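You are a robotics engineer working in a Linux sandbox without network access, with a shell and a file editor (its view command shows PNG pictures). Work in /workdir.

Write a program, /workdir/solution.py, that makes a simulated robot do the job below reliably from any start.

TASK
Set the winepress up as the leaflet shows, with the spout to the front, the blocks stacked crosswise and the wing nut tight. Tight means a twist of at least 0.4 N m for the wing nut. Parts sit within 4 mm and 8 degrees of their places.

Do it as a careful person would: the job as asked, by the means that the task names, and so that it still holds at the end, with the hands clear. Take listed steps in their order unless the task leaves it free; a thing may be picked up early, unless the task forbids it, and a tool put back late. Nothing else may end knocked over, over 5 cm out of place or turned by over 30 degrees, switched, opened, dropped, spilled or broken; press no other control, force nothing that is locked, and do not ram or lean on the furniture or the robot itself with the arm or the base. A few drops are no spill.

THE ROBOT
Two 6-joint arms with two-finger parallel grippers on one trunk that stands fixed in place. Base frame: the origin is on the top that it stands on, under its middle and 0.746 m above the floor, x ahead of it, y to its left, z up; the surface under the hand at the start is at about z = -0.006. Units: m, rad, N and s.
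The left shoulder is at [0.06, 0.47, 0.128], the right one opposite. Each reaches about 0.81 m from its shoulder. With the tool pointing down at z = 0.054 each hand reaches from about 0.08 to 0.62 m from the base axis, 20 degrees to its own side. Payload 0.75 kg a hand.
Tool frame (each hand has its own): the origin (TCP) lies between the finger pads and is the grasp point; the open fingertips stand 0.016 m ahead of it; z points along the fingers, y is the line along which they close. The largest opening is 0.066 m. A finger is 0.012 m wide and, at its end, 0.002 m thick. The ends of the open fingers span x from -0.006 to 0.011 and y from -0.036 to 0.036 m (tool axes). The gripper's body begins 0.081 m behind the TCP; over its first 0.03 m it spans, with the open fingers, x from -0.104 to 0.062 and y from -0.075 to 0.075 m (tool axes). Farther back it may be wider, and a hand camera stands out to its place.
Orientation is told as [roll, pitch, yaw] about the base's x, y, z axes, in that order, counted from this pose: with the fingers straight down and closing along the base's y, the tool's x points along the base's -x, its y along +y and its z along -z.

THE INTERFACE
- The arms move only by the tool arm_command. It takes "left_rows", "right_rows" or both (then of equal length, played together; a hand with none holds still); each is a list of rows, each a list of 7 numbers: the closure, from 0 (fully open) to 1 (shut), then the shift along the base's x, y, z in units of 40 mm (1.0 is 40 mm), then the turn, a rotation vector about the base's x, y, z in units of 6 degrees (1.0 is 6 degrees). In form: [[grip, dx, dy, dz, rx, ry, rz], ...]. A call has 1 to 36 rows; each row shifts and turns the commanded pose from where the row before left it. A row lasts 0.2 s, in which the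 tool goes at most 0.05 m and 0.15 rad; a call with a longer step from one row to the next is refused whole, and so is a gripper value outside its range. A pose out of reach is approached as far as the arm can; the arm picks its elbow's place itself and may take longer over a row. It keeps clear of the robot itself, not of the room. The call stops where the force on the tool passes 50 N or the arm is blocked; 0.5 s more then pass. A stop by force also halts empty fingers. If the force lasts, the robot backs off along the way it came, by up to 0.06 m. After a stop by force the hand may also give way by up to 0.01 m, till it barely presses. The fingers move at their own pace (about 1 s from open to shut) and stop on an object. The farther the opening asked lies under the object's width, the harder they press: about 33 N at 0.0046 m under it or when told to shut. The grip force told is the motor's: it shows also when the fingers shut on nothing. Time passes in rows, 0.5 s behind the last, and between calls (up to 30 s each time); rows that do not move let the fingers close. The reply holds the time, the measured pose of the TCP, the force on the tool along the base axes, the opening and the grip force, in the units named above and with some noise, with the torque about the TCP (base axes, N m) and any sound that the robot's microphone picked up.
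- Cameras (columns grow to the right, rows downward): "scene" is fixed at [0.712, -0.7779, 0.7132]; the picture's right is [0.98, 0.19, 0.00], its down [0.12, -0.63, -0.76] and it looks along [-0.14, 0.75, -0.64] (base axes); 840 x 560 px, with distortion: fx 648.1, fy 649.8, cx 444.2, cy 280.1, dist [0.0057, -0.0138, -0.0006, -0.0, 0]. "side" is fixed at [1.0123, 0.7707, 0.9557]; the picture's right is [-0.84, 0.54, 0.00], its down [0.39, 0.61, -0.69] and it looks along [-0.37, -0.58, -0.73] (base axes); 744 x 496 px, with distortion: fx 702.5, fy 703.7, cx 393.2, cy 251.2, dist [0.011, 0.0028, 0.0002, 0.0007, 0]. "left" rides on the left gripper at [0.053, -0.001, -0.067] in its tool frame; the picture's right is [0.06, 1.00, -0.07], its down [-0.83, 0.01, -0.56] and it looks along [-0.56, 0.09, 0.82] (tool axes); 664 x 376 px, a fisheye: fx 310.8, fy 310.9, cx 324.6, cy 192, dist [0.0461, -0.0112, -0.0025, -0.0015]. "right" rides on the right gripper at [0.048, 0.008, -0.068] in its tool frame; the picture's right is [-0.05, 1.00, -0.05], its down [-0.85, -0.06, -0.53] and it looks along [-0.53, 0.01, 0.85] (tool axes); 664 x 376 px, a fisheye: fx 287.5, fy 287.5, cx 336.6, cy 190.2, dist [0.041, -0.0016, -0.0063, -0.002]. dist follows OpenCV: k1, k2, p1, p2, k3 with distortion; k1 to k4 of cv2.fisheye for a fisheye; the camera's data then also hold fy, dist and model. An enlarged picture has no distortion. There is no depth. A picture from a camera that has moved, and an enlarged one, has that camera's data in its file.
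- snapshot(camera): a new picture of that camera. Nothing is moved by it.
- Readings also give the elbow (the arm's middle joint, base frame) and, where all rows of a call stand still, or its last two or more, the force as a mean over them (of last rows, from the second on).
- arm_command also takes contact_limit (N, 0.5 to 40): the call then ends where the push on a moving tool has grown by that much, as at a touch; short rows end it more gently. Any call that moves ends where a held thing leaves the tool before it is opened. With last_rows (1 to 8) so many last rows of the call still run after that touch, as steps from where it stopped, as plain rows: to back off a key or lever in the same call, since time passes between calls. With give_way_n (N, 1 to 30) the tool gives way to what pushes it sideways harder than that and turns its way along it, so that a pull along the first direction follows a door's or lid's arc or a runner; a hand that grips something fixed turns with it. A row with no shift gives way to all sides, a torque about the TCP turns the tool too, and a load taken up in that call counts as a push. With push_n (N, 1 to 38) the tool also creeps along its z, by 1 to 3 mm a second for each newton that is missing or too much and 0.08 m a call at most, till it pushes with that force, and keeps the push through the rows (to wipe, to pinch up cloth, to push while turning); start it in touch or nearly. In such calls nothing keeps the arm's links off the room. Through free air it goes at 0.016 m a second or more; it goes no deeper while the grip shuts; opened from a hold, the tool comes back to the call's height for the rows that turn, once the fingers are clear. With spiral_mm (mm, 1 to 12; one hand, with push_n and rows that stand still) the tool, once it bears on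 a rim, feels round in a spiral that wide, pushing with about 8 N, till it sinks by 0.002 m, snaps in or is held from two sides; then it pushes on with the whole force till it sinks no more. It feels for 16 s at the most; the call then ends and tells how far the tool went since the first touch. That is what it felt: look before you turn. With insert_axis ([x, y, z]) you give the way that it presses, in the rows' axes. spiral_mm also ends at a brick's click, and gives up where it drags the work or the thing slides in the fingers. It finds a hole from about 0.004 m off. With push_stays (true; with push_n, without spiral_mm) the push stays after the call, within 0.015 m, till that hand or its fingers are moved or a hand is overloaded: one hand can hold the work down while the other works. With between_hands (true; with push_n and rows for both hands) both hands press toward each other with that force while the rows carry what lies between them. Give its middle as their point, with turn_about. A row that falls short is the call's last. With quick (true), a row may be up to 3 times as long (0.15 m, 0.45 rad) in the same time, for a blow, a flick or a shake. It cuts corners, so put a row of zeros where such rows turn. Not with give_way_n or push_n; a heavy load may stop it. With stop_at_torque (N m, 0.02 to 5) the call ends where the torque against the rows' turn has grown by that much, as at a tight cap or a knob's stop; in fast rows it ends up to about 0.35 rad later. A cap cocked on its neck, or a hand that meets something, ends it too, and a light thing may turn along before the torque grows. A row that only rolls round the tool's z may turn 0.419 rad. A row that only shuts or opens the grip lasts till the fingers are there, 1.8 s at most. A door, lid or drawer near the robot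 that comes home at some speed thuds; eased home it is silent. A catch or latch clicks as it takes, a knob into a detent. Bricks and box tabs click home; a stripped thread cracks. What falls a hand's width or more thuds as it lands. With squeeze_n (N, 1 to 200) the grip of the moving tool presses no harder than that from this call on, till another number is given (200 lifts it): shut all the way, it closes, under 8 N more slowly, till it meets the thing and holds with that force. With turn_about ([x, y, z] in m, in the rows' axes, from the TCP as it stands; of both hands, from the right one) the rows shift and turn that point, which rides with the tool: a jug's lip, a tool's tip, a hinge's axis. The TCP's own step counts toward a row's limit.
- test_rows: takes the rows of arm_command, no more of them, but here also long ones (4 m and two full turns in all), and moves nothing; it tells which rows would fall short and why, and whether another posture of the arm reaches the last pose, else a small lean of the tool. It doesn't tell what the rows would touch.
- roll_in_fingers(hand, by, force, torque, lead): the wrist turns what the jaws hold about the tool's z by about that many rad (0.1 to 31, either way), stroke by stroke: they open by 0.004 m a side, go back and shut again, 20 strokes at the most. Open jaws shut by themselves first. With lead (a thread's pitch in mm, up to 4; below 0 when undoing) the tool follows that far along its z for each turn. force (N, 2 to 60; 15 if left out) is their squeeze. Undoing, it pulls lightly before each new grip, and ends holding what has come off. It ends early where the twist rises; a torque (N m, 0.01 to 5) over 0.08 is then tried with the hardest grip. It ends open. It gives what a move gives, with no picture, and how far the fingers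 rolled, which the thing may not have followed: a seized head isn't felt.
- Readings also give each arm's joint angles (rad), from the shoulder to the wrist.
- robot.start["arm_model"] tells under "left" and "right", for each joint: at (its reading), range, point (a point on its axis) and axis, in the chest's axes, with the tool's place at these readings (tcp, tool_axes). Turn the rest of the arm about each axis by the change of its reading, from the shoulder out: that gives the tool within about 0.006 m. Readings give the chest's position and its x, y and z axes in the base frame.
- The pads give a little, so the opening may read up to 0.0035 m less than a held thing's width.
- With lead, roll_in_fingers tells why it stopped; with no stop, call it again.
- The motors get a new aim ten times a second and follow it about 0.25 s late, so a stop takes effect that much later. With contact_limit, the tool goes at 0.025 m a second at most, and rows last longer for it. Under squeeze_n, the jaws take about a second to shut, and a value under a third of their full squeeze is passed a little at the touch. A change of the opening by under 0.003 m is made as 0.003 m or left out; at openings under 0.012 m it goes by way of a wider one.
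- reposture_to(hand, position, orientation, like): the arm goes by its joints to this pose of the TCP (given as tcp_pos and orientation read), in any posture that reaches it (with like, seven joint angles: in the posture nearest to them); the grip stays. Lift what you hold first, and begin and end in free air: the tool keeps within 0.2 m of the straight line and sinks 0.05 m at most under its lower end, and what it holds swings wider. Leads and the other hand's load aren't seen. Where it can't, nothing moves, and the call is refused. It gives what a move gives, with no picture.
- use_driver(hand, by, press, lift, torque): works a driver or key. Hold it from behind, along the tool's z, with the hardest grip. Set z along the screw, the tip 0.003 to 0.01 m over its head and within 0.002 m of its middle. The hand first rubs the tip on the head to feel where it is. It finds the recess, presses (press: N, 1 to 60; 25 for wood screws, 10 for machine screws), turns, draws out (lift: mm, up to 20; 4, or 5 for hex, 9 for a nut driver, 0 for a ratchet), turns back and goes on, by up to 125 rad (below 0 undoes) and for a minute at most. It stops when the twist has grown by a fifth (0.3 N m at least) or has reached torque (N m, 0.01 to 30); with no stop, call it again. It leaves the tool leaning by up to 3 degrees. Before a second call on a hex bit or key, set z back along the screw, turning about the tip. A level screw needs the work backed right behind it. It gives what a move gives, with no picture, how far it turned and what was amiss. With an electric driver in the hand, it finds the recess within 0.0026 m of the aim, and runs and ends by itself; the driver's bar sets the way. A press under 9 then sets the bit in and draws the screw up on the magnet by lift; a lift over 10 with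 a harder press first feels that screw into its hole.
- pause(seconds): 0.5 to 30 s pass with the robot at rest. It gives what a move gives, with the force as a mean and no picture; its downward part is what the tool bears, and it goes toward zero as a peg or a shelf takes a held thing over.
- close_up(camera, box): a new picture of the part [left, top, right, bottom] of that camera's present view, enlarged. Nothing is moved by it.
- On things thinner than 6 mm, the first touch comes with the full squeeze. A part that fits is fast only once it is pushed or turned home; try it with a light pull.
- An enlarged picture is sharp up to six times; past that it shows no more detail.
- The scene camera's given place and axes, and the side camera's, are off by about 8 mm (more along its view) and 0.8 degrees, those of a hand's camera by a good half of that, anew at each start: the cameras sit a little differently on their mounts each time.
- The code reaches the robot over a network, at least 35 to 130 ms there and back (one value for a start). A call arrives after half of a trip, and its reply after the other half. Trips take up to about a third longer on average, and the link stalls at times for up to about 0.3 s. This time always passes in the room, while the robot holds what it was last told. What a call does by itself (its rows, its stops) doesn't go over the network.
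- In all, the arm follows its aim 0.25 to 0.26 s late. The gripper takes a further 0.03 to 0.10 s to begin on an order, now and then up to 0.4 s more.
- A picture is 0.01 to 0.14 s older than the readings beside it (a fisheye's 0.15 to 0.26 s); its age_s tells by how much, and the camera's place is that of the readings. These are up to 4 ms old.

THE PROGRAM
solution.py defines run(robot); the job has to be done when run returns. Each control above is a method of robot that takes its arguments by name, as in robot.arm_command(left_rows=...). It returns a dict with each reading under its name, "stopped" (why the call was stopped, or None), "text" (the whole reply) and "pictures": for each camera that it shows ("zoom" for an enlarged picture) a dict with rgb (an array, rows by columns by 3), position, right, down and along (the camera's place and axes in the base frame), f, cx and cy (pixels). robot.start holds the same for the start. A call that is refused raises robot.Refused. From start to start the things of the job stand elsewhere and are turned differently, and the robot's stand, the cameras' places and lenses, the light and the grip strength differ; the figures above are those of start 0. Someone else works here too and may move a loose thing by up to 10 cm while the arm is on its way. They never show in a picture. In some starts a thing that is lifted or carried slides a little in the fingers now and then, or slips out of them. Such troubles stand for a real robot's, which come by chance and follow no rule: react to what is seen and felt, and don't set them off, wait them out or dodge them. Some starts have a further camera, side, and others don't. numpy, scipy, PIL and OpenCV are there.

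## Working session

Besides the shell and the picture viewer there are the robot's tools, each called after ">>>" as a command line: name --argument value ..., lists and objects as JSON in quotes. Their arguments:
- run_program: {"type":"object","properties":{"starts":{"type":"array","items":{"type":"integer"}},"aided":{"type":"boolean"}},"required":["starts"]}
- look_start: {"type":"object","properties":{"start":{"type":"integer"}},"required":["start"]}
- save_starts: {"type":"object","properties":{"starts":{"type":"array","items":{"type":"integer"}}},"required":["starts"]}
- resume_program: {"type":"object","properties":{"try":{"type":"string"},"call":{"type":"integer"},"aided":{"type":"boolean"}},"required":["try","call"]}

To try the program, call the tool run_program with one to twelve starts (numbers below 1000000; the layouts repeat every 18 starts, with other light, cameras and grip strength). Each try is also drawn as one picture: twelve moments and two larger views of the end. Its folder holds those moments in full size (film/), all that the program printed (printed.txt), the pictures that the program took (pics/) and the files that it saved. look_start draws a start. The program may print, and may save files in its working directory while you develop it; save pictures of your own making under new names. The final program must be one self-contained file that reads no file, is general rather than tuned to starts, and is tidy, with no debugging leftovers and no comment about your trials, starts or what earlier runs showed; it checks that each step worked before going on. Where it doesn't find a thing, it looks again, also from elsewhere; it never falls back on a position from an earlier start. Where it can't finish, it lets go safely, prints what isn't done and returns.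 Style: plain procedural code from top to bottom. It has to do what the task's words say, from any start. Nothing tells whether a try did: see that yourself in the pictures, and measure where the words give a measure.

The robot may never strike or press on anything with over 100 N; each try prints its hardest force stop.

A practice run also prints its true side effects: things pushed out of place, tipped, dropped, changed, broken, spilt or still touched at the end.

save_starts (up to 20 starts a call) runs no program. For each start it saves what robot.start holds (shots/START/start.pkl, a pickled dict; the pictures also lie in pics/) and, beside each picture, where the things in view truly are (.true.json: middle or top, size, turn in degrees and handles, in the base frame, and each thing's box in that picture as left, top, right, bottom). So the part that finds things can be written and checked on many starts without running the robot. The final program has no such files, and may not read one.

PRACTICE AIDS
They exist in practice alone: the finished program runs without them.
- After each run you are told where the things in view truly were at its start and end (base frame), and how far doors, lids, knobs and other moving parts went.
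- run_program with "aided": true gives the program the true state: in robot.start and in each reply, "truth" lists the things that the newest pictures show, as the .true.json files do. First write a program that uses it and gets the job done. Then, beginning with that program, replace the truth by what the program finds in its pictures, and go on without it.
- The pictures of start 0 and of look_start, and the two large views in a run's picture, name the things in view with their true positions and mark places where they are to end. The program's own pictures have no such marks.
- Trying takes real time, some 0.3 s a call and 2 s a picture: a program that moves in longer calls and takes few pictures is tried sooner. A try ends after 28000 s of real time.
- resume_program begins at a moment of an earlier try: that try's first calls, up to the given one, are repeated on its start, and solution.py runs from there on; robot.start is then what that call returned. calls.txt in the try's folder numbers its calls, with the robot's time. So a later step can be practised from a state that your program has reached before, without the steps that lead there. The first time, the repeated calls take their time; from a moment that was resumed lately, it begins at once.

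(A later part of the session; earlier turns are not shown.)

View /workdir/tmp/a.png

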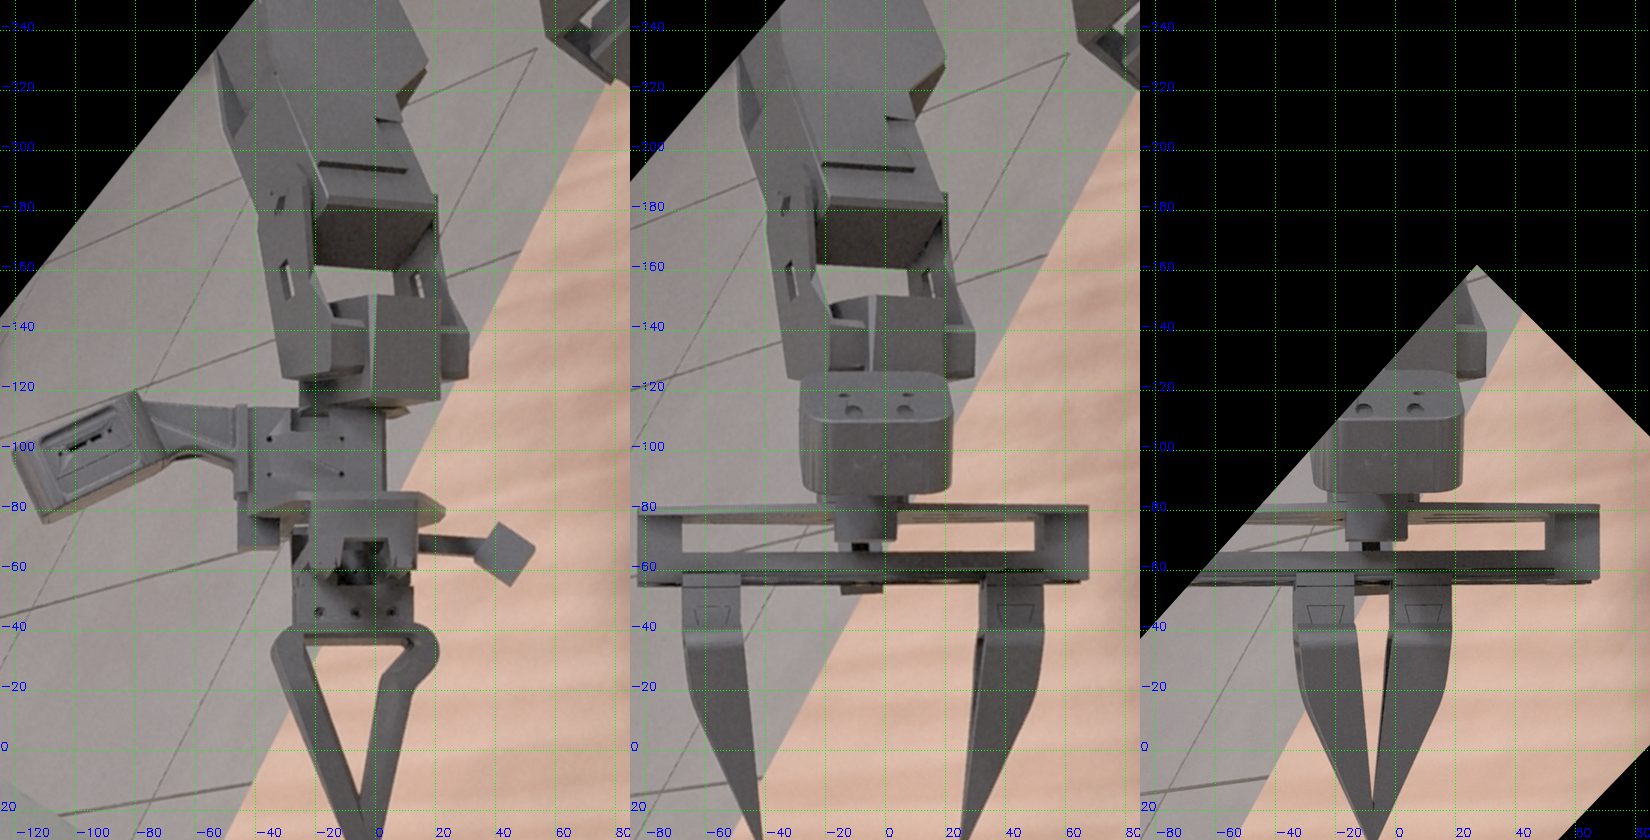

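```bash
cd /workdir && cat > tmp/f.py <<'E'
import sys; sys.path.insert(0,'dev')
from vis0 import *
import base
np.set_printoptions(precision=2,suppress=True,linewidth=220)
G={}
def add(key,c,r,h):
    P=frame(*base.pose(r,h)); G.setdefault(key,dict(M=inv(P)@c['T'],M0=inv(P)@c['T'],V=[]))['V'].append((c,r[h+'_finger_gap']))
for n in list(range(20))+[36,37,1008,1009]:
    s=pickle.load(open(f'shots/{n}/start.pkl','rb'))
    for h in ('left','right'):
        c=dict(s['pictures'][h]); U,_,V=np.linalg.svd(np.array([c['right'],c['down'],c['along']]).T); c['T']=frame(c['position'],U@V); add((n,h),c,s,h)
for fn in sorted(glob.glob('runs/009*/s*_fing.png')+glob.glob('runs/007*/s*_fing.png')[:0]+[glob.glob(f'runs/007*/s0{k}*_fing.png')[0] for k in (27,29,31)]):
    c=load(fn); h=c['d']['name']; add((int(fn.split('/')[1].split('start')[1]),h),c,c['d']['r'],h)
par=np.array([16,6,2,18.5,21,-6,0,-26,5.5,0]); p0=par.copy()
def model(p,gap):
    z,xa,ya,xa2,ya2,xc,yc,xc2,yc2,yb=p; out=[]
    for sg in (-1,1):
        for a,b,n in (((xa,ya,z),(xa2,ya2,-28),24),((xc,yc,z),(xc2,yc2,-45),30),((xa,yb,z),(xc,yc,z),8)):
            a,b=[np.array([v[0],sg*(v[1]+gap*500),v[2]])/1e3 for v in (a,b)]; f=np.linspace(.08,.8,n)[:,None]; out.append(np.c_[a+f*(b-a),unit(b-a)+0*f])
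    return np.concatenate(out)
def meas(c,M,gap,W,step,sig):
    A=model(par,gap); Ti=inv(M); Q=app(Ti,A[:,:3]); u,n=normals(c,Q,A[:,3:]@M[:3,:3]); r,w0=choose(*search(c,u,n,W,step),np.zeros(len(u)),sig)
    H,Wd=c['rgb'].shape[:2]; w0=w0*((u>3).all(1)&(u<[Wd-4,H-4]).all(1))
    g=np.stack([((project(c,Q+1e-5*e)-u)*n).sum(1)/1e-5 for e in np.eye(3)],1)@Ti[:3,:3]
    Jp=np.stack([((model(par+.01*e,gap)-A)[:,:3]*g).sum(1)/.01 for e in np.eye(len(par))],1)
    return -np.c_[g,np.cross(A[:,:3]-M[:3,3],g)],Jp,r,w0/sig**2
rng=np.random.default_rng(0)
for k,g in G.items():
    sig=np.r_[[.005]*3]; best=np.zeros(3)
    for bl,sc in ((4,1),(2.5,.3),(1.5,.1)):
        D=best+rng.normal(size=(4000,3))*sig*sc; tot=0
        for c,gap in g['V'][:2]:
            A=model(par,gap); M=g['M']; Q=app(inv(M),A[:,:3]); u,n=normals(c,Q-best,A[:,3:]@M[:3,:3]); im=feat(c,bl)[...,0]; gx,gy=cv2.Sobel(im,-1,1,0)/8,cv2.Sobel(im,-1,0,1)/8
            v=cv2.remap(np.dstack([gx,gy]),project(c,Q-D[:,None]).astype(np.float32),None,0); pol=np.sign(((project(c,app(inv(M),np.c_[0*u[:,0]+.002,np.sign(A[:,1])*(gap/2+.006),0*u[:,0]-.005]))-u)*n).sum(1))
            tot=tot+np.tanh(-(v*n).sum(2)*pol*bl/8).sum(1)
        best=D[tot.argmax()]
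    g['M']=g['M']@frame(best)
pw=1/np.r_[[.004]*3,[.008]*3]**2
for it,(W,step,sig) in enumerate([(8,2,6)]*3+[(8,1,3)]*4+[(5,1,2)]*3+[(4,1,1.2)]*4):
    N=len(par)+6*len(G); H=np.zeros((N,N)); b=np.zeros(N); qs=[]
    for j,(k,g) in enumerate(G.items()):
        ix=np.r_[:len(par),len(par)+6*j:len(par)+6*j+6]; q=[]
        for c,gap in g['V']:
            Jc,Jp,r,w=meas(c,g['M'],gap,W,step,sig); J=np.c_[Jp*(g.get('q',1)>.7 or it<9),Jc]; w=w*.3; H[np.ix_(ix,ix)]+=J.T@(J*w[:,None]); b[ix]+=J.T@(w*r); q.append((np.abs(r)<1).mean())
        i6=ix[-6:]; H[i6,i6]+=pw; b[i6]+=pw*np.r_[g['M0'][:3,3]-g['M'][:3,3],lg(g['M0'][:3,:3]@g['M'][:3,:3].T)]; g['q']=np.mean(q)
    ip=np.arange(len(par)); pp=np.r_[10,[.3]*9]; H[ip,ip]+=pp; b[ip]+=pp*(p0-par); x=np.linalg.solve(H,b); par=par+x[:len(par)]
    for d,g in zip(x[len(par):].reshape(-1,6),G.values()): g['M']=frame(g['M'][:3,3]+d[:3],rv(d[3:])@g['M'][:3,:3])
print(par); print(np.array([g['q'] for g in G.values()]))
E=np.array([np.r_[g['M0'][:3,:3].T@(g['M'][:3,3]-g['M0'][:3,3]),lg(g['M0'][:3,:3].T@g['M'][:3,:3])]*1e3 for g in G.values() if g['q']>.7]); print(E.mean(0),E.std(0),np.abs(E).max(0))
ims=[cv2.resize(draw(c,[project(c,app(inv(g['M']),model(par,gap)[:,:3]))]),(500,500)) for k in ((1,'left'),(2,'right')) for g in [G[k]] for c,gap in g['V'][1:]]
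cv2.imwrite('tmp/a.png',np.vstack([np.hstack(ims[:3]),np.hstack(ims[3:])]))
E
time python3 tmp/f.py
```

```text
[ 16.15   8.29   1.67  16.99  21.4   -1.52  -0.09 -23.91   6.15  -0.03]
[1.   1.   0.99 0.99 0.98 0.98 1.   0.98 0.98 0.98 1.   1.   1.   0.99 1.   1.   1.   0.98 1.   0.99 0.98 0.97 1.   1.   0.98 1.   0.99 1.   0.98 1.   0.99 1.   0.99 1.   0.99 1.   1.   0.98 1.   1.   0.98 0.99 1.
 0.99 0.98 1.   1.   0.99]
[-0.14  0.83  0.09 -0.4   0.93 -0.08] [2.91 2.6  5.67 3.69 3.7  4.8 ] [ 6.27  7.44 12.71 13.29  8.72 10.78]
real	0m11.956s
user	0m10.208s
sys	0m2.513s
```

View /workdir/tmp/a.png

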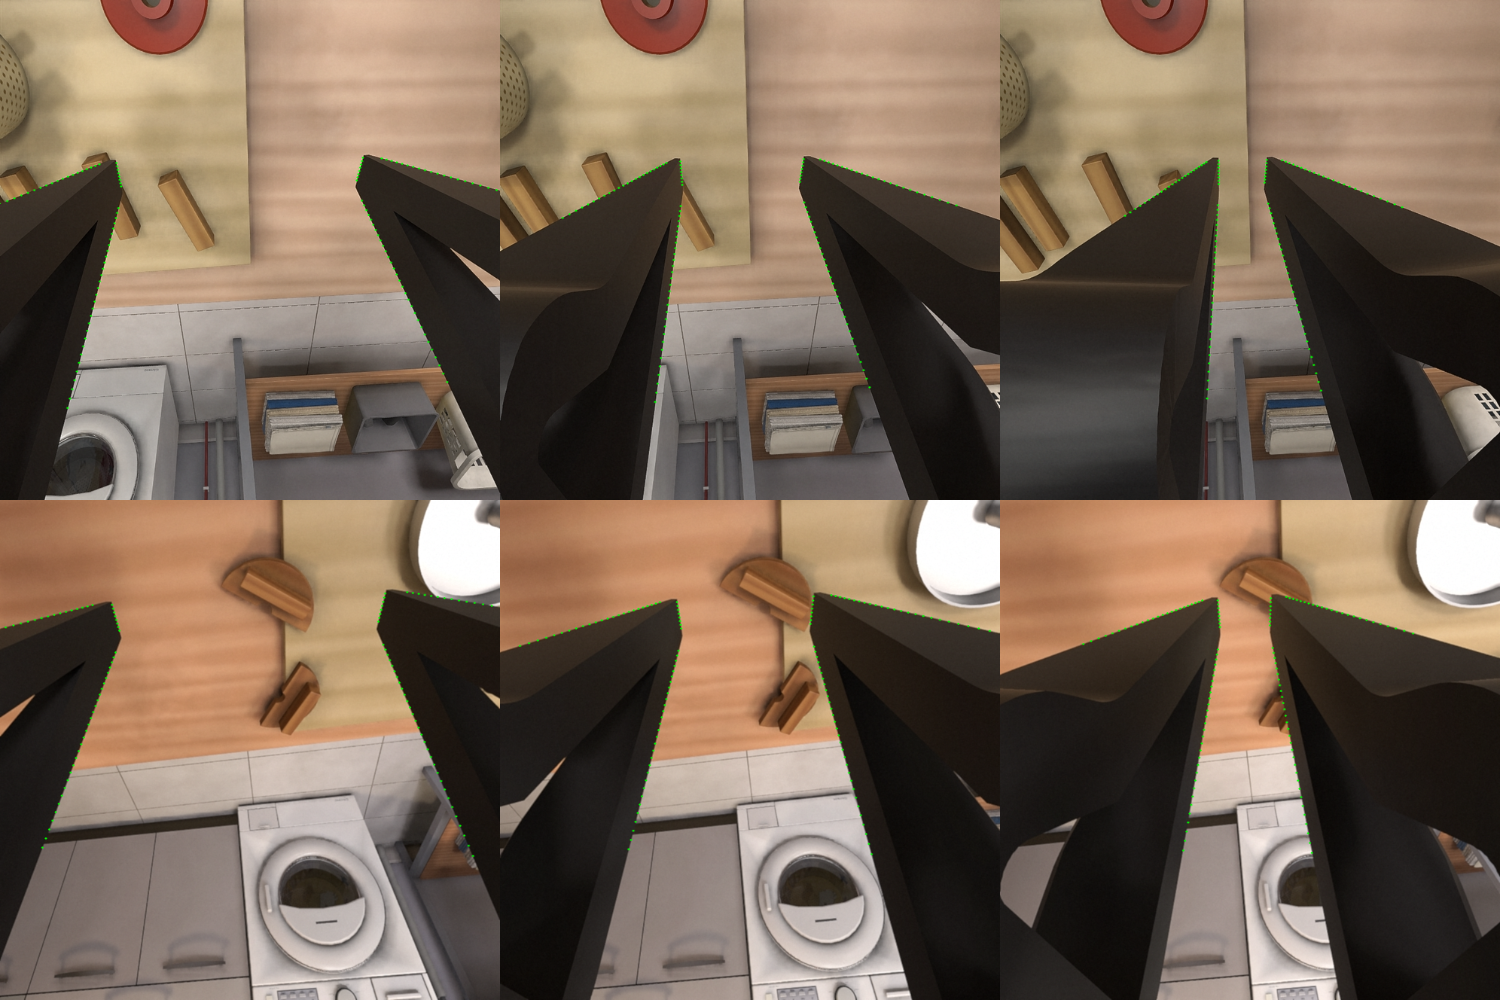

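```bash
cd /workdir
cat > src/b_shapes.py <<'E'
def half_moon():
    rim, notch = np.arccos(0.8 / 48), np.arccos(0.8 / 8)
    outline = np.r_[swept((48, 0), np.linspace(-rim, rim, 25)), swept((8, 0), np.linspace(notch, -notch, 7))]
    return shape(prism(outline[:, :2], 0, 9.8), box(16.7, 31.3, -33, 33, 9.8, 30))


def finger(side):
    """A shut finger in the tool's axes. Only the edges of its tapered end are fitted."""
    sections = []
    for x0, x1, outer, z in ((-1.5, 8.3, 1.67, 16.15), (-17.7, 17, 21.4, -28), (-21, 21, 25, -36),
                             (-24, 31, 26.5, -41), (-26, 34, 26.5, -50), (-20, 26, 26.5, -58), (-18, 24, 26.5, -72)):
        inner = 0.102 * (16.15 - z)
        sections.append([(x0, side * inner, z), (x1, side * inner, z), (x1, side * outer, z), (x0, side * outer, z)])
    pieces = [loft(low, high) for low, high in zip(sections, sections[1:])]
    return shape(*[(edges[edges[:, 0, 2] > -26], faces) for edges, faces in pieces], size=(3, 3, 3))


LEG = [(50, 19.2), (82.6, 4.5), (95.5, 4.5), (95.5, 5.8), (88.4, 19.5), (56, 34.6)]
WING = [(14, 4.1), (42.5, 12), (45, 16.4), (45, 30), (42, 34), (30.4, 34), (14, 21)]
SHAPES = {
    "stand": shape(lathe([(0, 28.5), (58.3, 28.5), (58.3, 37), (5.8, 37), (5.8, 210), (3.3, 214.5), (0, 214.5)]),
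                   fin(LEG, 16.6, 90), fin(LEG, 16.6, 210), fin(LEG, 16.6, 330)),
    "pan": shape(lathe([(71.8, 3), (71.8, 0), (74.4, 0), (78, 22), (75.4, 22)], gap=0.127),
                 lathe([(7, 0), (72.8, 0), (72.8, 3), (11.8, 3), (11.8, 24), (9.6, 28), (7, 28)]),
                 box(-11.6, -9.6, -104, -76, 0, 14.4), box(9.6, 11.6, -104, -76, 0, 14.4), box(-9.6, 9.6, -104, -74, 0, 3)),
    "basket": shape(lathe([(13.1, 0), (53.5, 0), (53.5, 74.6), (50, 74.6), (50, 56.3), (13.1, 56.3)]),
                    box(53, 75.3, -6.2, 6.2, 54, 72.7), box(-75.3, -53, -6.2, 6.2, 54, 72.7)),
    "moon": half_moon(),
    "block": shape(box(-44, 44, -10, 10, 0, 19.8)),
    "plate": shape(lathe([(7.1, 0), (40, 0), (40, 5), (38, 7.1), (14.1, 7.1), (14.1, 23), (7.1, 23)])),
    "nut": shape(lathe([(6.3, 0), (15, 0), (15, 22.2), (6.3, 22.2)]), fin(WING, 9.2, 0), fin(WING, 9.2, 180)),
    "board": shape(box(-405, 405, -154, 154, -11.5, 0), size=(1, 2, 3), grain=0.01),
    "leaflet": shape(fin([(-96, 0), (-93, 0), (62, 263), (59, 265)], 420, 90), grain=0.005),
    "finger-": finger(-1),
    "finger+": finger(1),
}
MOONS = ("moon 1", "moon 2")
BLOCKS = ("block 1", "block 2", "block 3", "block 4")
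PARTS = ("pan", "basket", *MOONS, *BLOCKS, "plate", "nut")
THINGS = ("board", "leaflet", "stand", *PARTS)
MASS = {"pan": 0.17, "basket": 0.42, "moon": 0.04, "block": 0.02, "plate": 0.2, "nut": 0.1, "stand": 0.0}
SPINDLE_TOP = 0.2145


def kind(name):
    return name.split()[0]


# ---------------------------------------------------------------- the arms

SHOULDER = {"left": np.array([0.06, 0.47, 0.128]), "right": np.array([0.06, -0.47, 0.128])}
UPPER_ARM, FOREARM, HAND_LENGTH = np.array([0.05955, 0, 0.3]), 0.3, 0.19974
FINGERS_DOWN = about(Y, np.pi)
JOINT_SIGNS = {"left": np.array([-1, 1, 1, -1, 1, -1]), "right": np.ones(6)}


def links(hand, joints):
    """Poses of the upper arm, the forearm and the tool."""
    q = np.moveaxis(joints, -1, 0)
    upper = frame(SHOULDER[hand]) @ about(Z, q[0]) @ about(Y, q[1])
    fore = upper @ frame(UPPER_ARM) @ about(Y, q[2] - np.pi / 2)
    wrist = fore @ frame(X * FOREARM) @ about(X, q[3]) @ about(Y, q[4]) @ about(X, q[5])
    return upper, fore, wrist @ frame(X * HAND_LENGTH) @ about(Y, np.pi / 2)


def posture(hand, pose):
    """Joint angles for a tool pose, elbow up; not a number where the pose is out of reach."""
    wrist = pose[..., :3, 3] - HAND_LENGTH * pose[..., :3, 2] - SHOULDER[hand]
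    reach, upper = norm(wrist), norm(UPPER_ARM)
    reach = np.where((reach > 0.1) & (reach < upper + FOREARM), reach, np.nan)
    rise = np.arcsin(wrist[..., 2] / reach)
    waist = np.arctan2(wrist[..., 1], wrist[..., 0])
    lean = np.arccos((upper ** 2 + reach ** 2 - FOREARM ** 2) / (2 * upper * reach))
    slope = np.arccos((FOREARM ** 2 + reach ** 2 - upper ** 2) / (2 * FOREARM * reach)) - rise
    shoulder = np.arctan2(UPPER_ARM[2], UPPER_ARM[0]) - rise - lean
    rest = about(Y, -slope) @ about(Z, -waist) @ pose @ about(Y, -np.pi / 2)
    return np.stack([waist, shoulder, np.pi / 2 + slope - shoulder, np.arctan2(rest[..., 1, 0], -rest[..., 2, 0]),
                     np.arccos(np.clip(rest[..., 0, 0], -1, 1)), np.arctan2(rest[..., 0, 1], rest[..., 0, 2])], -1)


def jacobian(hand, joints):
    tool = links(hand, joints)[2]
    return np.stack([difference(moved, tool) for moved in links(hand, joints + 1e-6 * np.eye(6))[2]], 1) / 1e-6


def pointing(azimuth, tilt):
    """The tool's turn with the fingers tilted from straight down toward an azimuth and closing level."""
    return about(Z, azimuth) @ about(Y, -np.asarray(tilt)) @ FINGERS_DOWN


def bearing(hand, place):
    return np.arctan2(place[1] - SHOULDER[hand][1], place[0] - SHOULDER[hand][0])


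# ---------------------------------------------------------------- what is believed

ENTRIES = (*THINGS, "scene", "side", "size", *[f"{what} {hand}" for hand in HANDS for what in ("camera", "joints", "base", "sway")])
SWAY = np.array([0.002] * 3 + [0.009] * 3)
SLID = np.array([1, 1, 0, 0, 0, 15])
state = {}


class Trouble(Exception):
    """A step that did not work out."""


def entry(name):
    return slice(6 * ENTRIES.index(name), 6 * ENTRIES.index(name) + 6)


def reading(hand, what):
    return np.array(state["reply"][f"{hand}_{what}"])


def read_pose(hand):
    return frame(reading(hand, "tcp_pos"), Rotation.from_euler("xyz", reading(hand, "orientation")).as_matrix()) @ FINGERS_DOWN


def read_joints(hand):
    """The joint readings, refined by the pose reading, which has more digits."""
    coarse, fine = np.delete(reading(hand, "joint angles"), 2) * JOINT_SIGNS[hand], posture(hand, read_pose(hand))
    return fine if np.abs(fine - coarse).max() < 0.02 else coarse


def camera_pose(picture):
    axes = np.array([picture["right"], picture["down"], picture["along"]]).T
    return frame(picture["position"], Rotation.from_matrix(axes).as_matrix())


def begin(robot):
    count = 6 * len(ENTRIES)
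    state.update(robot=robot, reply=robot.start, lenses=robot.start["pictures"], doubt=np.zeros((count, count)),
                 belief={}, holder={}, stack=["stand"], closure={hand: 0.0 for hand in HANDS})
    assume("size", np.array([0.97, 1, 1, 1, 1, 1]), [0.03, 0.03, 0.03, 0, 0, 0])
    for camera, picture in state["lenses"].items():
        if camera in HANDS:
            mount = inverse(read_pose(camera)) @ camera_pose(picture)
            assume(f"camera {camera}", mount, [0.003, 0.003, 0.006] + [0.006] * 3, mount[:3, :3])
            assume(f"joints {camera}", np.zeros(6), [0.015, 0.015, 0.02, 0.04, 0.04, 0.04])
            assume(f"base {camera}", np.zeros(6), [0.006] * 3 + [0.003] * 3)
            assume(f"sway {camera}", np.zeros(6), SWAY)
        else:
            assume(camera, camera_pose(picture), [0.006, 0.006, 0.011] + [0.01] * 3, camera_pose(picture)[:3, :3])


def assume(name, value, spread, axes=np.eye(3)):
    """Starts an entry anew, unrelated to all others."""
    root = np.kron(np.eye(2), axes) * spread
    state["belief"][name] = value
    state["doubt"][entry(name)] = state["doubt"][:, entry(name)] = 0
    state["doubt"][entry(name), entry(name)] = root @ root.T


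def scale():
    return state["belief"]["size"][0]


def factors(name):
    return state["belief"]["size"][SHAPES[kind(name)]["size"]]


def known(names=THINGS):
    return [name for name in names if name in state["belief"]]


def held(hand):
    return next((name for name, holder in state["holder"].items() if holder == hand), None)


def tool(hand, joints=None):
    """Where the tool truly is, now or at the given joint readings."""
    belief = state["belief"]
    joints = read_joints(hand) if joints is None else joints
    return nudged(links(hand, joints + belief[f"joints {hand}"])[2], belief[f"base {hand}"] + belief[f"sway {hand}"])


def joints_for(hand, pose):
    """The joint readings at which the tool truly has this pose."""
    belief = state["belief"]
    return posture(hand, nudged(pose, -belief[f"base {hand}"] - belief[f"sway {hand}"])) - belief[f"joints {hand}"]


def carrier(name):
    last_word = name.split()[-1]
    return last_word if last_word in HANDS else state["holder"].get(name)


def place(name):
    """The pose of a thing, a finger or a camera in the base frame."""
    hand = carrier(name)
    if name.startswith("finger"):
        return tool(hand) @ frame(Y * reading(hand, "finger_gap") / (2 if "+" in name else -2))
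    return tool(hand) @ state["belief"][name] if hand else state["belief"][name]


def twist(pivot, axes=np.eye(3)):
    """Maps a shift and a turn about a pivot to the same motion told about the base's origin."""
    return np.block([[axes, np.cross(np.eye(3), pivot) @ axes], [np.zeros((3, 3)), axes]])


def influence(name):
    """How each of the filter's numbers moves a thing, a finger or a camera."""
    hand, result = carrier(name), np.zeros((6, len(state["doubt"])))
    parent = tool(hand) if hand else np.eye(4)
    if hand:
        result[:, entry(f"base {hand}")] = result[:, entry(f"sway {hand}")] = twist(parent[:3, 3])
        result[:, entry(f"joints {hand}")] = twist(parent[:3, 3]) @ jacobian(hand, read_joints(hand))
    if name in ENTRIES:
        result[:, entry(name)] = twist(place(name)[:3, 3], parent[:3, :3])
    return result


def corrected(belief, change):
    return {name: nudged(value, change[entry(name)]) if value.ndim == 2 else value + change[entry(name)]
            for name, value in belief.items()}


def loosen(names, spread, pivot=None):
    """Allows that these things have moved together by about so much."""
    motion = twist(place(names[0])[:3, 3] if pivot is None else pivot) * spread
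    root = np.zeros((len(state["doubt"]), 6))
    for name in names:
        root[entry(name)] = np.linalg.solve(influence(name)[:, entry(name)], motion)
    state["doubt"] = state["doubt"] + root @ root.T


def hand_over(name, hand):
    """From now on the thing moves with this hand, or with none."""
    pose, before = place(name), influence(name)
    state["holder"][name] = hand
    state["belief"][name] = inverse(tool(hand)) @ pose if hand else pose
    after, change = influence(name), np.eye(len(state["doubt"]))
    change[entry(name)] += np.linalg.solve(after[:, entry(name)], before - after)
    state["doubt"] = change @ state["doubt"] @ change.T


def rest_on(name, support, height, centred=1.0):
    """Tells the filter that a thing lies level so high above another's origin, and how near to its axis."""
    pose = place(name)
    rows = (inverse(twist(pose[:3, 3])) @ (influence(name) - influence(support)))[:5]
    rows[2, entry("size").start] = -height
    noise = np.diag([centred, centred, 0.0005, 0.004, 0.004]) ** 2
    gain = state["doubt"] @ rows.T @ np.linalg.inv(rows @ state["doubt"] @ rows.T + noise)
    miss = difference(place(support) @ frame(Z * height * scale()), pose)[:5]
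    miss[2] += miss[:2] @ place(support)[:2, 2]
    state["belief"] = corrected(state["belief"], gain @ miss)
    state["doubt"] = state["doubt"] - gain @ rows @ state["doubt"]


def note(reply):
    """Takes new readings. The part of an arm's error that goes with its posture fades as it moves."""
    before = {hand: read_joints(hand) for hand in HANDS}
    state["reply"] = reply
    for hand in HANDS:
        kept, sway = np.exp(-norm(read_joints(hand) - before[hand]) / 1.5), entry(f"sway {hand}")
        state["belief"][f"sway {hand}"] = state["belief"][f"sway {hand}"] * kept
        state["doubt"][sway] *= kept
        state["doubt"][:, sway] *= kept
        state["doubt"][sway, sway] += np.diag(SWAY ** 2) * (1 - kept ** 2)


# ---------------------------------------------------------------- the room that the arms take up

def beads(*strings):
    """Rows of x, y, z and radius for strings of balls, each given in mm as (start, end, radius, count)."""
    return np.concatenate([np.linspace((*a, radius), (*b, radius), count) for a, b, radius, count in strings]) / 1000


UPPER_BEADS = beads(((0, 0, 0), (0, 0, 40), 62, 2), ((0, 0, 90), (0, 0, 240), 32, 7), ((5, 0, 285), (60, 0, 300), 55, 3))
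FORE_BEADS = beads(((40, 0, 0), (60, 0, 0), 50, 2), ((100, 0, 0), (300, 0, 0), 33, 9))
HAND_BEADS = beads(((0, 0, -180), (0, 0, -150), 33, 2), ((-10, 0, -125), (-10, 0, -105), 28, 2), ((3, -62, -85), (3, 62, -85), 22, 9),
                   ((-52, 0, -121), (-60, 0, -121), 14, 2), ((-76, -10, -120), (-76, 10, -120), 16, 2),
                   ((-95, -10, -108), (-95, 10, -108), 16, 2))
FINGER_BEADS = beads(((-10, 14, -32), (10, 14, -32), 10, 3), ((-15, 16, -48), (22, 16, -48), 12, 4), ((-7, 16, -64), (14, 16, -64), 12, 2))


def body(hand, joints, opening):
    """Centres and radii of balls that fill an arm, all but its fingertips, for one posture or for many."""
    upper, fore, _ = links(hand, joints + state["belief"][f"joints {hand}"])
    one_finger = FINGER_BEADS + [0, opening / 2, 0, 0]
    camera = [*apply(state["belief"][f"camera {hand}"], Z * -0.011), 0.0105]
    at_tool = np.vstack([HAND_BEADS, one_finger, one_finger * [1, -1, 1, 1], camera])
    groups = ((upper, UPPER_BEADS), (fore, FORE_BEADS), (tool(hand, joints), at_tool))
    return (np.concatenate([apply(pose, balls[:, :3]) for pose, balls in groups], -2),
            np.concatenate([balls[:, 3] for _, balls in groups]))


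def fingers(hand):
    return [f"finger- {hand}", f"finger+ {hand}"]


def other(hand):
    return "left" if hand == "right" else "right"


E
cat > src/c_vision.py <<'E'
# ---------------------------------------------------------------- pictures

def eye(camera):
    return f"camera {camera}" if camera in HANDS else camera


def project(lens, points):
    """Pixels of points that are given in the camera's axes."""
    k = lens.get("dist", np.zeros(5))
    if lens.get("model") == "fisheye":
        off_axis = np.hypot(points[..., :1], points[..., 1:2]) + 1e-9
        angle = np.arctan2(off_axis, points[..., 2:])
        square = np.minimum(angle * angle, 2)
        flat = points[..., :2] * (angle * (1 + square * (k[0] + square * (k[1] + square * (k[2] + square * k[3])))) / off_axis)
    else:
        flat = points[..., :2] / np.maximum(points[..., 2:], 1e-3)
        square = np.minimum(flat[..., :1] ** 2 + flat[..., 1:] ** 2, 2)
        flat = flat * (1 + square * (k[0] + square * (k[1] + square * k[4])) + 2 * flat @ [[k[3]], [k[2]]]) + square * [k[3], k[2]]
    return flat * [lens["f"], lens.get("fy", lens["f"])] + [lens["cx"], lens["cy"]]


def in_picture(lens, pixels, margin=3):
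    height, width = lens["rgb"].shape[:2]
    inside = (pixels > margin).all(-1) & (pixels < [width - 1 - margin, height - 1 - margin]).all(-1)
    return inside & (norm(pixels - [lens["cx"], lens["cy"]]) < width * 0.47) if lens.get("model") == "fisheye" else inside


def picture(camera, centre=None, radius=None):
    """A new picture: the whole view, or enlarged around a point. None if the point is out of view."""
    if centre is None:
        return prepared(state["robot"].snapshot(camera=camera)["pictures"][camera], camera)
    lens, point = state["lenses"][camera], apply(inverse(place(eye(camera))), centre)
    middle, size = project(lens, point), np.array(lens["rgb"].shape[1::-1])
    if point[2] < 0.02 or not in_picture(lens, middle):
        return None
    half = np.clip(lens["f"] * radius / norm(point), 40, 160)
    corners = np.r_[np.maximum(middle - half, 0), np.minimum(middle + half, size)]
    return prepared(state["robot"].close_up(camera=camera, box=[int(c) for c in corners])["pictures"]["zoom"], camera)


def prepared(shot, camera):
    """Adds a picture's Lab colours, their slopes, and the edges' directions as vectors of the doubled angle."""
    colours = cv2.cvtColor(shot["rgb"].astype(np.float32) / 255, cv2.COLOR_RGB2Lab)
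    smooth = cv2.GaussianBlur(colours * np.float32([1, 1.5, 1.5]), (0, 0), 0.7)
    across, down = cv2.Sobel(smooth, -1, 1, 0) / 8, cv2.Sobel(smooth, -1, 0, 1) / 8
    tensor = np.dstack([(across ** 2 - down ** 2).sum(2), 2 * (across * down).sum(2), (across ** 2 + down ** 2).sum(2)])
    tensor = cv2.GaussianBlur(tensor, (0, 0), 0.8)
    grain = float(np.clip(3 * np.median(tensor[::4, ::4, 2]), 1.5, 6))
    return dict(shot, camera=camera, colours=colours, across=across, down=down, grain=grain,
                directions=tensor[..., :2] / (cv2.dilate(tensor[..., 2], np.ones((3, 3))) + 2 * grain)[..., None])


def sample(image, pixels):
    return cv2.remap(image, pixels.astype(np.float32), None, cv2.INTER_LINEAR)


def edge_pixels(view, points, along):
    """Pixels of edge samples, and the edges' normals in the picture."""
    pixels = project(view, points)
    return pixels, unit(project(view, points + 1e-4 * along) - pixels)[..., ::-1] * [-1, 1]


def doubled(normals):
    return np.stack([normals[..., 0] ** 2 - normals[..., 1] ** 2, 2 * normals[..., 0] * normals[..., 1]], -1)


def screens(camera):
    """All that can hide something from a camera, in its axes: triangles by thing, and the balls of the arms."""
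    back = inverse(place(eye(camera)))
    names = known(THINGS[1:]) + fingers("left") + fingers("right")
    faces = [apply(back @ place(name), SHAPES[kind(name)]["faces"] * factors(name)) for name in names]
    arms = [body(hand, read_joints(hand), reading(hand, "finger_gap")) for hand in HANDS if hand != camera]
    return faces, apply(back, np.concatenate([arm[0] for arm in arms])), np.concatenate([arm[1] for arm in arms])


def behind_faces(points, faces):
    normals = np.cross(faces[:, 1] - faces[:, 0], faces[:, 2] - faces[:, 0])
    depths = (normals * faces[:, 0]).sum(1)
    faces, normals, depths = faces[depths < 0], normals[depths < 0], depths[depths < 0]
    covered = (points - 0.0012 * unit(points)) @ normals.T < depths
    for corner in range(3):
        covered &= points @ np.cross(faces[:, corner - 1], faces[:, corner]).T < 0
    return covered.any(1)


def hidden(points, screen):
    meshes, centres, radii = screen
    rays = unit(points)
    ahead = np.clip(rays @ centres.T, 0, norm(points)[:, None])
    result = (norm(centres) ** 2 - 2 * ahead * (rays @ centres.T) + ahead ** 2 < radii ** 2).any(1)
    for faces in meshes:
        middle = faces.mean((0, 1))
        near = ~result & (norm(np.cross(rays, middle)) < norm(faces - middle).max())
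        if near.any():
            result[near] = behind_faces(points[near], faces)
    return result


def facing(model, points, viewpoint):
    """Weights of a shape's edge samples: whole on its outline, less on its creases, none where they face away."""
    toward = viewpoint - points
    a, b = (toward * model["face_a"]).sum(1) > 0, (toward * model["face_b"]).sum(1) > 0
    return np.where(a != b, 1.0, 0.35 * (a & model["sharp"]))


def visible_edges(view, names):
    """Samples of the edges that should show, a few pixels apart: points, directions, weights and owners."""
    back, screen, found = inverse(place(eye(view["camera"]))), screens(view["camera"]), []
    for owner, name in enumerate(names):
        model, pose = SHAPES[kind(name)], back @ place(name)
        weights = facing(model, model["points"] * factors(name), inverse(pose)[:3, 3])
        chosen = np.argsort(-weights, kind="stable")[:np.count_nonzero(weights)]
        points = apply(pose, model["points"] * factors(name))
        chosen = chosen[(points[chosen, 2] > 0.015) & in_picture(view, project(view, points[chosen]))]
        cells = (project(view, points[chosen]) // 2.5) @ [1, 4096]
        chosen = np.sort(chosen[np.unique(cells, return_index=True)[1]])
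        chosen = chosen[::len(chosen) // 400 + 1]
        chosen = chosen[~hidden(points[chosen], screen)]
        found.append((points[chosen], model["along"][chosen] @ pose[:3, :3].T, weights[chosen], np.full(len(chosen), owner)))
    return [np.concatenate(column) for column in zip(*found)]


# ---------------------------------------------------------------- fitting the belief to a picture

def linearised(view, names, root):
    """The visible edges, with how they move in the camera's axes along each column of a root of the covariance."""
    points, along, weights, owners = visible_edges(view, names)
    camera, camera_moves = place(eye(view["camera"])), influence(eye(view["camera"]))
    moves = np.zeros((len(points), 3, root.shape[1]))
    for owner in np.unique(owners):
        name, world = names[owner], apply(camera, points[owners == owner])
        pose, motion = place(name), (influence(name) - camera_moves) @ root
        growth = root[entry("size")][SHAPES[kind(name)]["size"]] / factors(name)[:, None]
        shifts = motion[:3] - np.cross(np.eye(3), world[:, None]) @ motion[3:] + (pose[:3, :3] * apply(inverse(pose), world)[:, None]) @ growth
        moves[owners == owner] = camera[:3, :3].T @ shifts
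    slack = np.hypot(0.7, 0.0003 * view["f"] / norm(points))
    return {"points": points, "along": along, "weights": weights, "owners": owners, "moves": moves, "slack": slack}


def slopes(view, edges, points):
    """Pixels, normals, and how far each edge sample goes along its normal for each of the fit's numbers."""
    pixels, normals = edge_pixels(view, points, edges["along"])
    by_axis = ((project(view, points[:, None] + 1e-5 * np.eye(3)) - pixels[:, None]) * normals[:, None]).sum(2) / 1e-5
    return pixels, normals, (by_axis[:, None] @ edges["moves"])[:, 0]


def nearest_edges(view, pixels, normals, spread):
    """For each sample the offset along its normal to the likeliest edge in the picture, and the trust in it."""
    reach = int(min(2 * spread.max(), 14)) + 2
    steps = np.arange(-reach, reach + 1.0)
    line = pixels[:, None] + steps[:, None] * normals[:, None]
    aside = 1.2 * normals[:, None, ::-1] * [1, -1]
    across, down = [(sample(view[key], line - aside) + sample(view[key], line + aside)) / 2 for key in ("across", "down")]
    nx, ny = normals.T[:, :, None, None].astype(np.float32)
    strength, askew = norm(across * nx + down * ny), norm(across * ny - down * nx)[:, 1:-1]
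    before, middle, after = strength[:, :-2], strength[:, 1:-1], strength[:, 2:]
    peak = (middle > before) & (middle >= after)
    offsets = steps[1:-1] + peak * 0.5 * (before - after) / np.minimum(before - 2 * middle + after, -1e-6)
    trust = peak * middle ** 2 / (middle ** 2 + 6 * askew ** 2 + view["grain"]) * np.exp(-0.5 * (offsets / spread[:, None]) ** 2)
    best = np.arange(len(pixels)), (trust * np.minimum(middle + 2, 12) ** 0.5).argmax(1)
    return offsets[best], trust[best]


def unclaimed(pixels, normals, offsets):
    """False where the edge that a sample found lies nearer to another, parallel edge of the model."""
    found = pixels + offsets[:, None] * normals
    near = cKDTree(pixels).query(found, 6)[1]
    parallel = np.abs((normals[near] * normals[:, None]).sum(2)) > 0.9
    nearer = np.abs((normals[near] * (found[:, None] - pixels[near])).sum(2)) < np.abs(offsets)[:, None] - 0.3
    apart = np.abs((normals[near] * (pixels[:, None] - pixels[near])).sum(2)) > 1.2
    return ~(parallel & nearer & apart & (norm(found[:, None] - pixels[near]) < 14)).any(1)


def guesses(view, edges):
    """A few distinct starting points for a fit, from a random search that narrows down on the picture's edges."""
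    _, normals, rows = slopes(view, edges, edges["points"])
    _, sizes, axes = np.linalg.svd(rows * np.sqrt(edges["weights"] / edges["weights"].sum())[:, None], full_matrices=False)
    count, starts = min(np.count_nonzero(sizes > 1.2), 7), [np.zeros(rows.shape[1])]
    if count == 0:
        return starts
    sizes, axes, few = sizes[:count], axes[:count], slice(None, None, len(rows) // 160 + 1)
    moves = (edges["moves"][few] @ axes.T).reshape(-1, count).T
    wanted = (doubled(normals[few]) * edges["weights"][few, None]).ravel() / edges["weights"][few].sum()
    random = np.random.default_rng(0)
    tries = random.normal(size=(int(np.clip(60 * np.prod(np.maximum(sizes / 2, 1)), 300, 5000)), count)) * 1.2 * sizes / (sizes + 2)
    for blur in (4.0, 2.0, 1.0):
        field = cv2.GaussianBlur(view["directions"], (0, 0), blur)
        pixels = project(view, edges["points"][few] + (tries @ moves).reshape(len(tries), -1, 3))
        scores = sample(field, pixels).reshape(len(tries), -1) @ wanted * np.hypot(1, blur) - 0.004 * (tries ** 2).sum(1)
        ranked, best = tries[np.argsort(-scores)], []
        while len(ranked) and len(best) < 12:
            best.append(ranked[0])
            ranked = ranked[norm((ranked - ranked[0]) * sizes) > blur + 1]
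        tries = np.r_[best, np.repeat(best, 60, 0) + random.normal(size=(60 * len(best), count)) * np.minimum(0.5 * blur / sizes, 0.8)]
    return starts + [guess @ axes for guess in best[:3]]


def refined(view, edges, centre, guess, spreads):
    """Robust least squares from a guess. Gives the score, the numbers, the trust by sample and the information."""
    totals = np.bincount(edges["owners"], edges["weights"])
    share = edges["weights"] * 8 / np.maximum(totals, 60)[edges["owners"]] / edges["slack"] ** 2
    for spread in spreads:
        pixels, normals, rows = slopes(view, edges, edges["points"] + edges["moves"] @ (guess - centre))
        offsets, trust = nearest_edges(view, pixels, normals, np.hypot(spread, edges["slack"]))
        trust = trust * unclaimed(pixels, normals, offsets)
        weighted = rows.T * (share * trust)
        information = weighted @ rows + np.eye(len(guess))
        guess = guess + np.linalg.solve(information, weighted @ offsets - guess)
    return trust @ edges["weights"] / edges["weights"].sum() - 0.003 * guess @ guess, guess, trust, information


def covariance_root(view, names):
    """Columns that span the doubt about how these things lie relative to the camera."""
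    rows = [influence(name) - influence(eye(view["camera"])) for name in names]
    rows = np.vstack(rows + [np.eye(len(state["doubt"]))[entry("size")]])
    sizes, axes = np.linalg.eigh(rows @ state["doubt"] @ rows.T)
    return state["doubt"] @ rows.T @ axes[:, sizes > 1e-12] / np.sqrt(sizes[sizes > 1e-12])


def fit(view, names, good=0.5):
    """Fits things to a picture together and learns from those that match. Gives the match of each one that shows."""
    _, _, weights, owners = visible_edges(view, names)
    names = [name for owner, name in enumerate(names) if weights[owners == owner].sum() > 18]
    prior, match = state["belief"], {}
    if not names:
        return match
    root = covariance_root(view, names)
    edges = linearised(view, names, root)
    starts = guesses(view, edges)
    numbers = max((refined(view, edges, starts[0], start, (4, 3, 2, 1, 0.7)) for start in starts), key=lambda result: result[0])[1]
    while names:
        state["belief"] = corrected(prior, root @ numbers)
        edges = linearised(view, names, root)
        state["belief"] = prior
        if len(edges["points"]) < 12:
            return {**match, **dict.fromkeys(names, 0.0)}
        _, numbers, trust, information = refined(view, edges, numbers, numbers, (1.5, 1, 0.7, 0.7))
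        for owner, name in enumerate(names):
            weights = edges["weights"] * (edges["owners"] == owner)
            match[name] = trust @ weights / (weights.sum() + 4)
        if min(match[name] for name in names) >= good:
            state["belief"] = corrected(prior, root @ numbers)
            state["doubt"] = state["doubt"] - root @ (np.eye(len(numbers)) - np.linalg.inv(information)) @ root.T
            break
        names = [name for name in names if match[name] >= good]
    return match


E
cat > build.py <<'E'
import sys,glob
code=''.join(open(f).read() for f in sorted(glob.glob('/workdir/src/*.py')))
open('/workdir/dev/sol.py','w').write(code)
if len(sys.argv)>1:
    open('/workdir/solution.py','w').write(code+''.join('\n'+(open(a).read() if a.endswith('.py') else a+'\n') for a in sys.argv[1:] if a!='final'))
E
cat > dev/tools.py <<'E'
TRUE={'winepress stand':('stand',[0,18,107.25]),'juice pan':('pan',[0,-13,14]),'pulp basket':('basket',[0,0,37.3]),'half moon board':('moon',[24.5,0,15]),'press block':('block',[0,0,10]),'pressure plate':('plate',[0,0,11.5]),'wing nut':('nut',[0,0,17]),'winepress work board':('board',[0,0,-5.75]),'winepress leaflet':('leaflet',[0,0,132.5])}
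def true_poses(things,s=None):
    out={}; cnt={}
    if s is None: s=[t for t in things if t['name']=='winepress stand'][0]['size'][2]/.2145
    for t in things:
        if t['name'] in TRUE:
            k,mid=TRUE[t['name']]; cnt[k]=cnt.get(k,0)+1; n=f'{k} {cnt[k]}' if k in('moon','block') else k
            out[n]=(frame(t['centre'])@about(Z,t['yaw']*DEG)@frame(-np.array(mid)/1e3*(1 if k in('board','leaflet') else s)),t['tilt'])
    return out,s
def overlay(view,names=None,k=1):
    im=cv2.resize(view['rgb'][...,::-1].copy(),None,fx=k,fy=k,interpolation=cv2.INTER_CUBIC)
    P,_,w,o=visible_edges(view,names or known()+fingers('left')+fingers('right'))
    for p,a in zip((project(view,P)+.5)*k-.5,w): cv2.circle(im,(int(p[0]*16),int(p[1]*16)),10,(0,255,0) if a==1 else (255,200,0),-1,cv2.LINE_AA,4)
    return im
def sheet(ims,cols,path='/workdir/tmp/a.png',w=520):
    ims=[cv2.resize(i,(w,int(i.shape[0]*w/i.shape[1])),interpolation=cv2.INTER_AREA) for i in ims]; rows=[]
    for i in range(0,len(ims),cols):
        h=max(a.shape[0] for a in ims[i:i+cols]); r=np.zeros((h,w*cols,3),np.uint8)
        for j,a in enumerate(ims[i:i+cols]): r[:a.shape[0],j*w:j*w+w]=a
        rows.append(r)
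    cv2.imwrite(path,np.vstack(rows))
E
cat > dev/off.py <<'E'
import os,sys,json,pickle,glob,time,types
os.system('python3 /workdir/build.py')
exec(compile(open('/workdir/dev/sol.py').read(),'/workdir/dev/sol.py','exec')); exec(compile(open('/workdir/dev/tools.py').read(),'/workdir/dev/tools.py','exec'))
np.set_printoptions(precision=2,suppress=True,linewidth=220)
def start_of(n):
    st=pickle.load(open(f'/workdir/shots/{n}/start.pkl','rb')); T=[]
    for f in glob.glob(f'/workdir/shots/{n}/pics/*.true.json'):
        for t in json.load(open(f))['things']:
            if not any(t['centre']==u['centre'] for u in T): T.append(t)
    begin(types.SimpleNamespace(start=st)); return (st,*true_poses(T))
def fmt(m): return ' '.join(f"{k.replace(' ','')}:{v:.2f}" for k,v in m.items())
E
cat > tmp/t.py <<'E'
exec(open('dev/off.py').read())
ims=[]
for n in (0,4,8,13):
    st,T,s=start_of(n); state['belief']['size'][0]=s
    for k,(p,t) in T.items(): assume(k,p,[.001]*3+[.003+t*DEG]*2+[.01])
    t0=time.time()
    for h in HANDS: print(fmt(fit(prepared(st['pictures'][h],h),fingers(h))))
    for c in ('scene','side'):
        v=prepared(st['pictures'][c],c); print(fmt(fit(v,known())),time.time()-t0); im=overlay(v,k=2)
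        for h in HANDS:
            C,r=body(h,read_joints(h),.066); C=apply(inverse(place(c)),C)
            for u,a in zip(project(v,C),r*v['f']/C[:,2]): cv2.circle(im,(int(u[0]*2),int(u[1]*2)),int(a*2),(0,0,255))
        u=project(v,apply(inverse(place(c)),np.array([.25,0,.15])))*2; x,y=max(0,int(u[0])-450),max(0,int(u[1])-330)
        if c=='scene': ims.append(im[y:y+620,x:x+900])
sheet(ims,2,w=800)
E
python3 tmp/t.py
```

```text
finger-left:0.84 finger+left:0.82
finger-right:0.80 finger+right:0.80
board:0.75 leaflet:0.48 stand:0.66 pan:0.43 basket:0.48 moon1:0.66 moon2:0.60 block1:0.79 block2:0.71 block3:0.75 block4:0.72 plate:0.60 nut:0.68 0.7815485000610352
board:0.65 leaflet:0.26 stand:0.67 pan:0.54 basket:0.57 moon1:0.56 moon2:0.64 block1:0.79 block2:0.75 block3:0.76 block4:0.78 plate:0.67 nut:0.64 1.2326507568359375
finger-left:0.80 finger+left:0.77
finger-right:0.81 finger+right:0.82
board:0.68 leaflet:0.57 stand:0.62 pan:0.55 basket:0.53 moon1:0.48 moon2:0.49 block1:0.71 block2:0.70 block3:0.63 block4:0.60 plate:0.63 nut:0.56 0.5367264747619629
board:0.58 leaflet:0.45 stand:0.64 pan:0.48 basket:0.57 moon1:0.45 moon2:0.44 block1:0.68 block2:0.65 block3:0.65 block4:0.69 plate:0.61 nut:0.55 0.9585962295532227
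finger-left:0.83 finger+left:0.83
finger-right:0.79 finger+right:0.86
board:0.83 leaflet:0.66 stand:0.64 pan:0.64 basket:0.58 moon1:0.65 moon2:0.69 block1:0.76 block2:0.77 block3:0.74 block4:0.78 plate:0.71 nut:0.64 0.5817067623138428
board:0.73 leaflet:0.67 stand:0.66 pan:0.52 basket:0.53 moon1:0.67 moon2:0.63 block1:0.74 block2:0.74 block3:0.70 block4:0.69 plate:0.64 nut:0.64 0.978769063949585
finger-left:0.79 finger+left:0.78
finger-right:0.86 finger+right:0.82
board:0.78 leaflet:0.61 stand:0.70 pan:0.48 basket:0.56 moon1:0.61 moon2:0.57 block1:0.67 block2:0.62 block3:0.73 block4:0.71 plate:0.65 nut:0.61 0.6764366626739502
board:0.79 leaflet:0.44 stand:0.72 pan:0.59 basket:0.70 moon1:0.52 moon2:0.62 block1:0.76 block2:0.73 block3:0.78 block4:0.80 plate:0.78 nut:0.59 1.158604383468628
```

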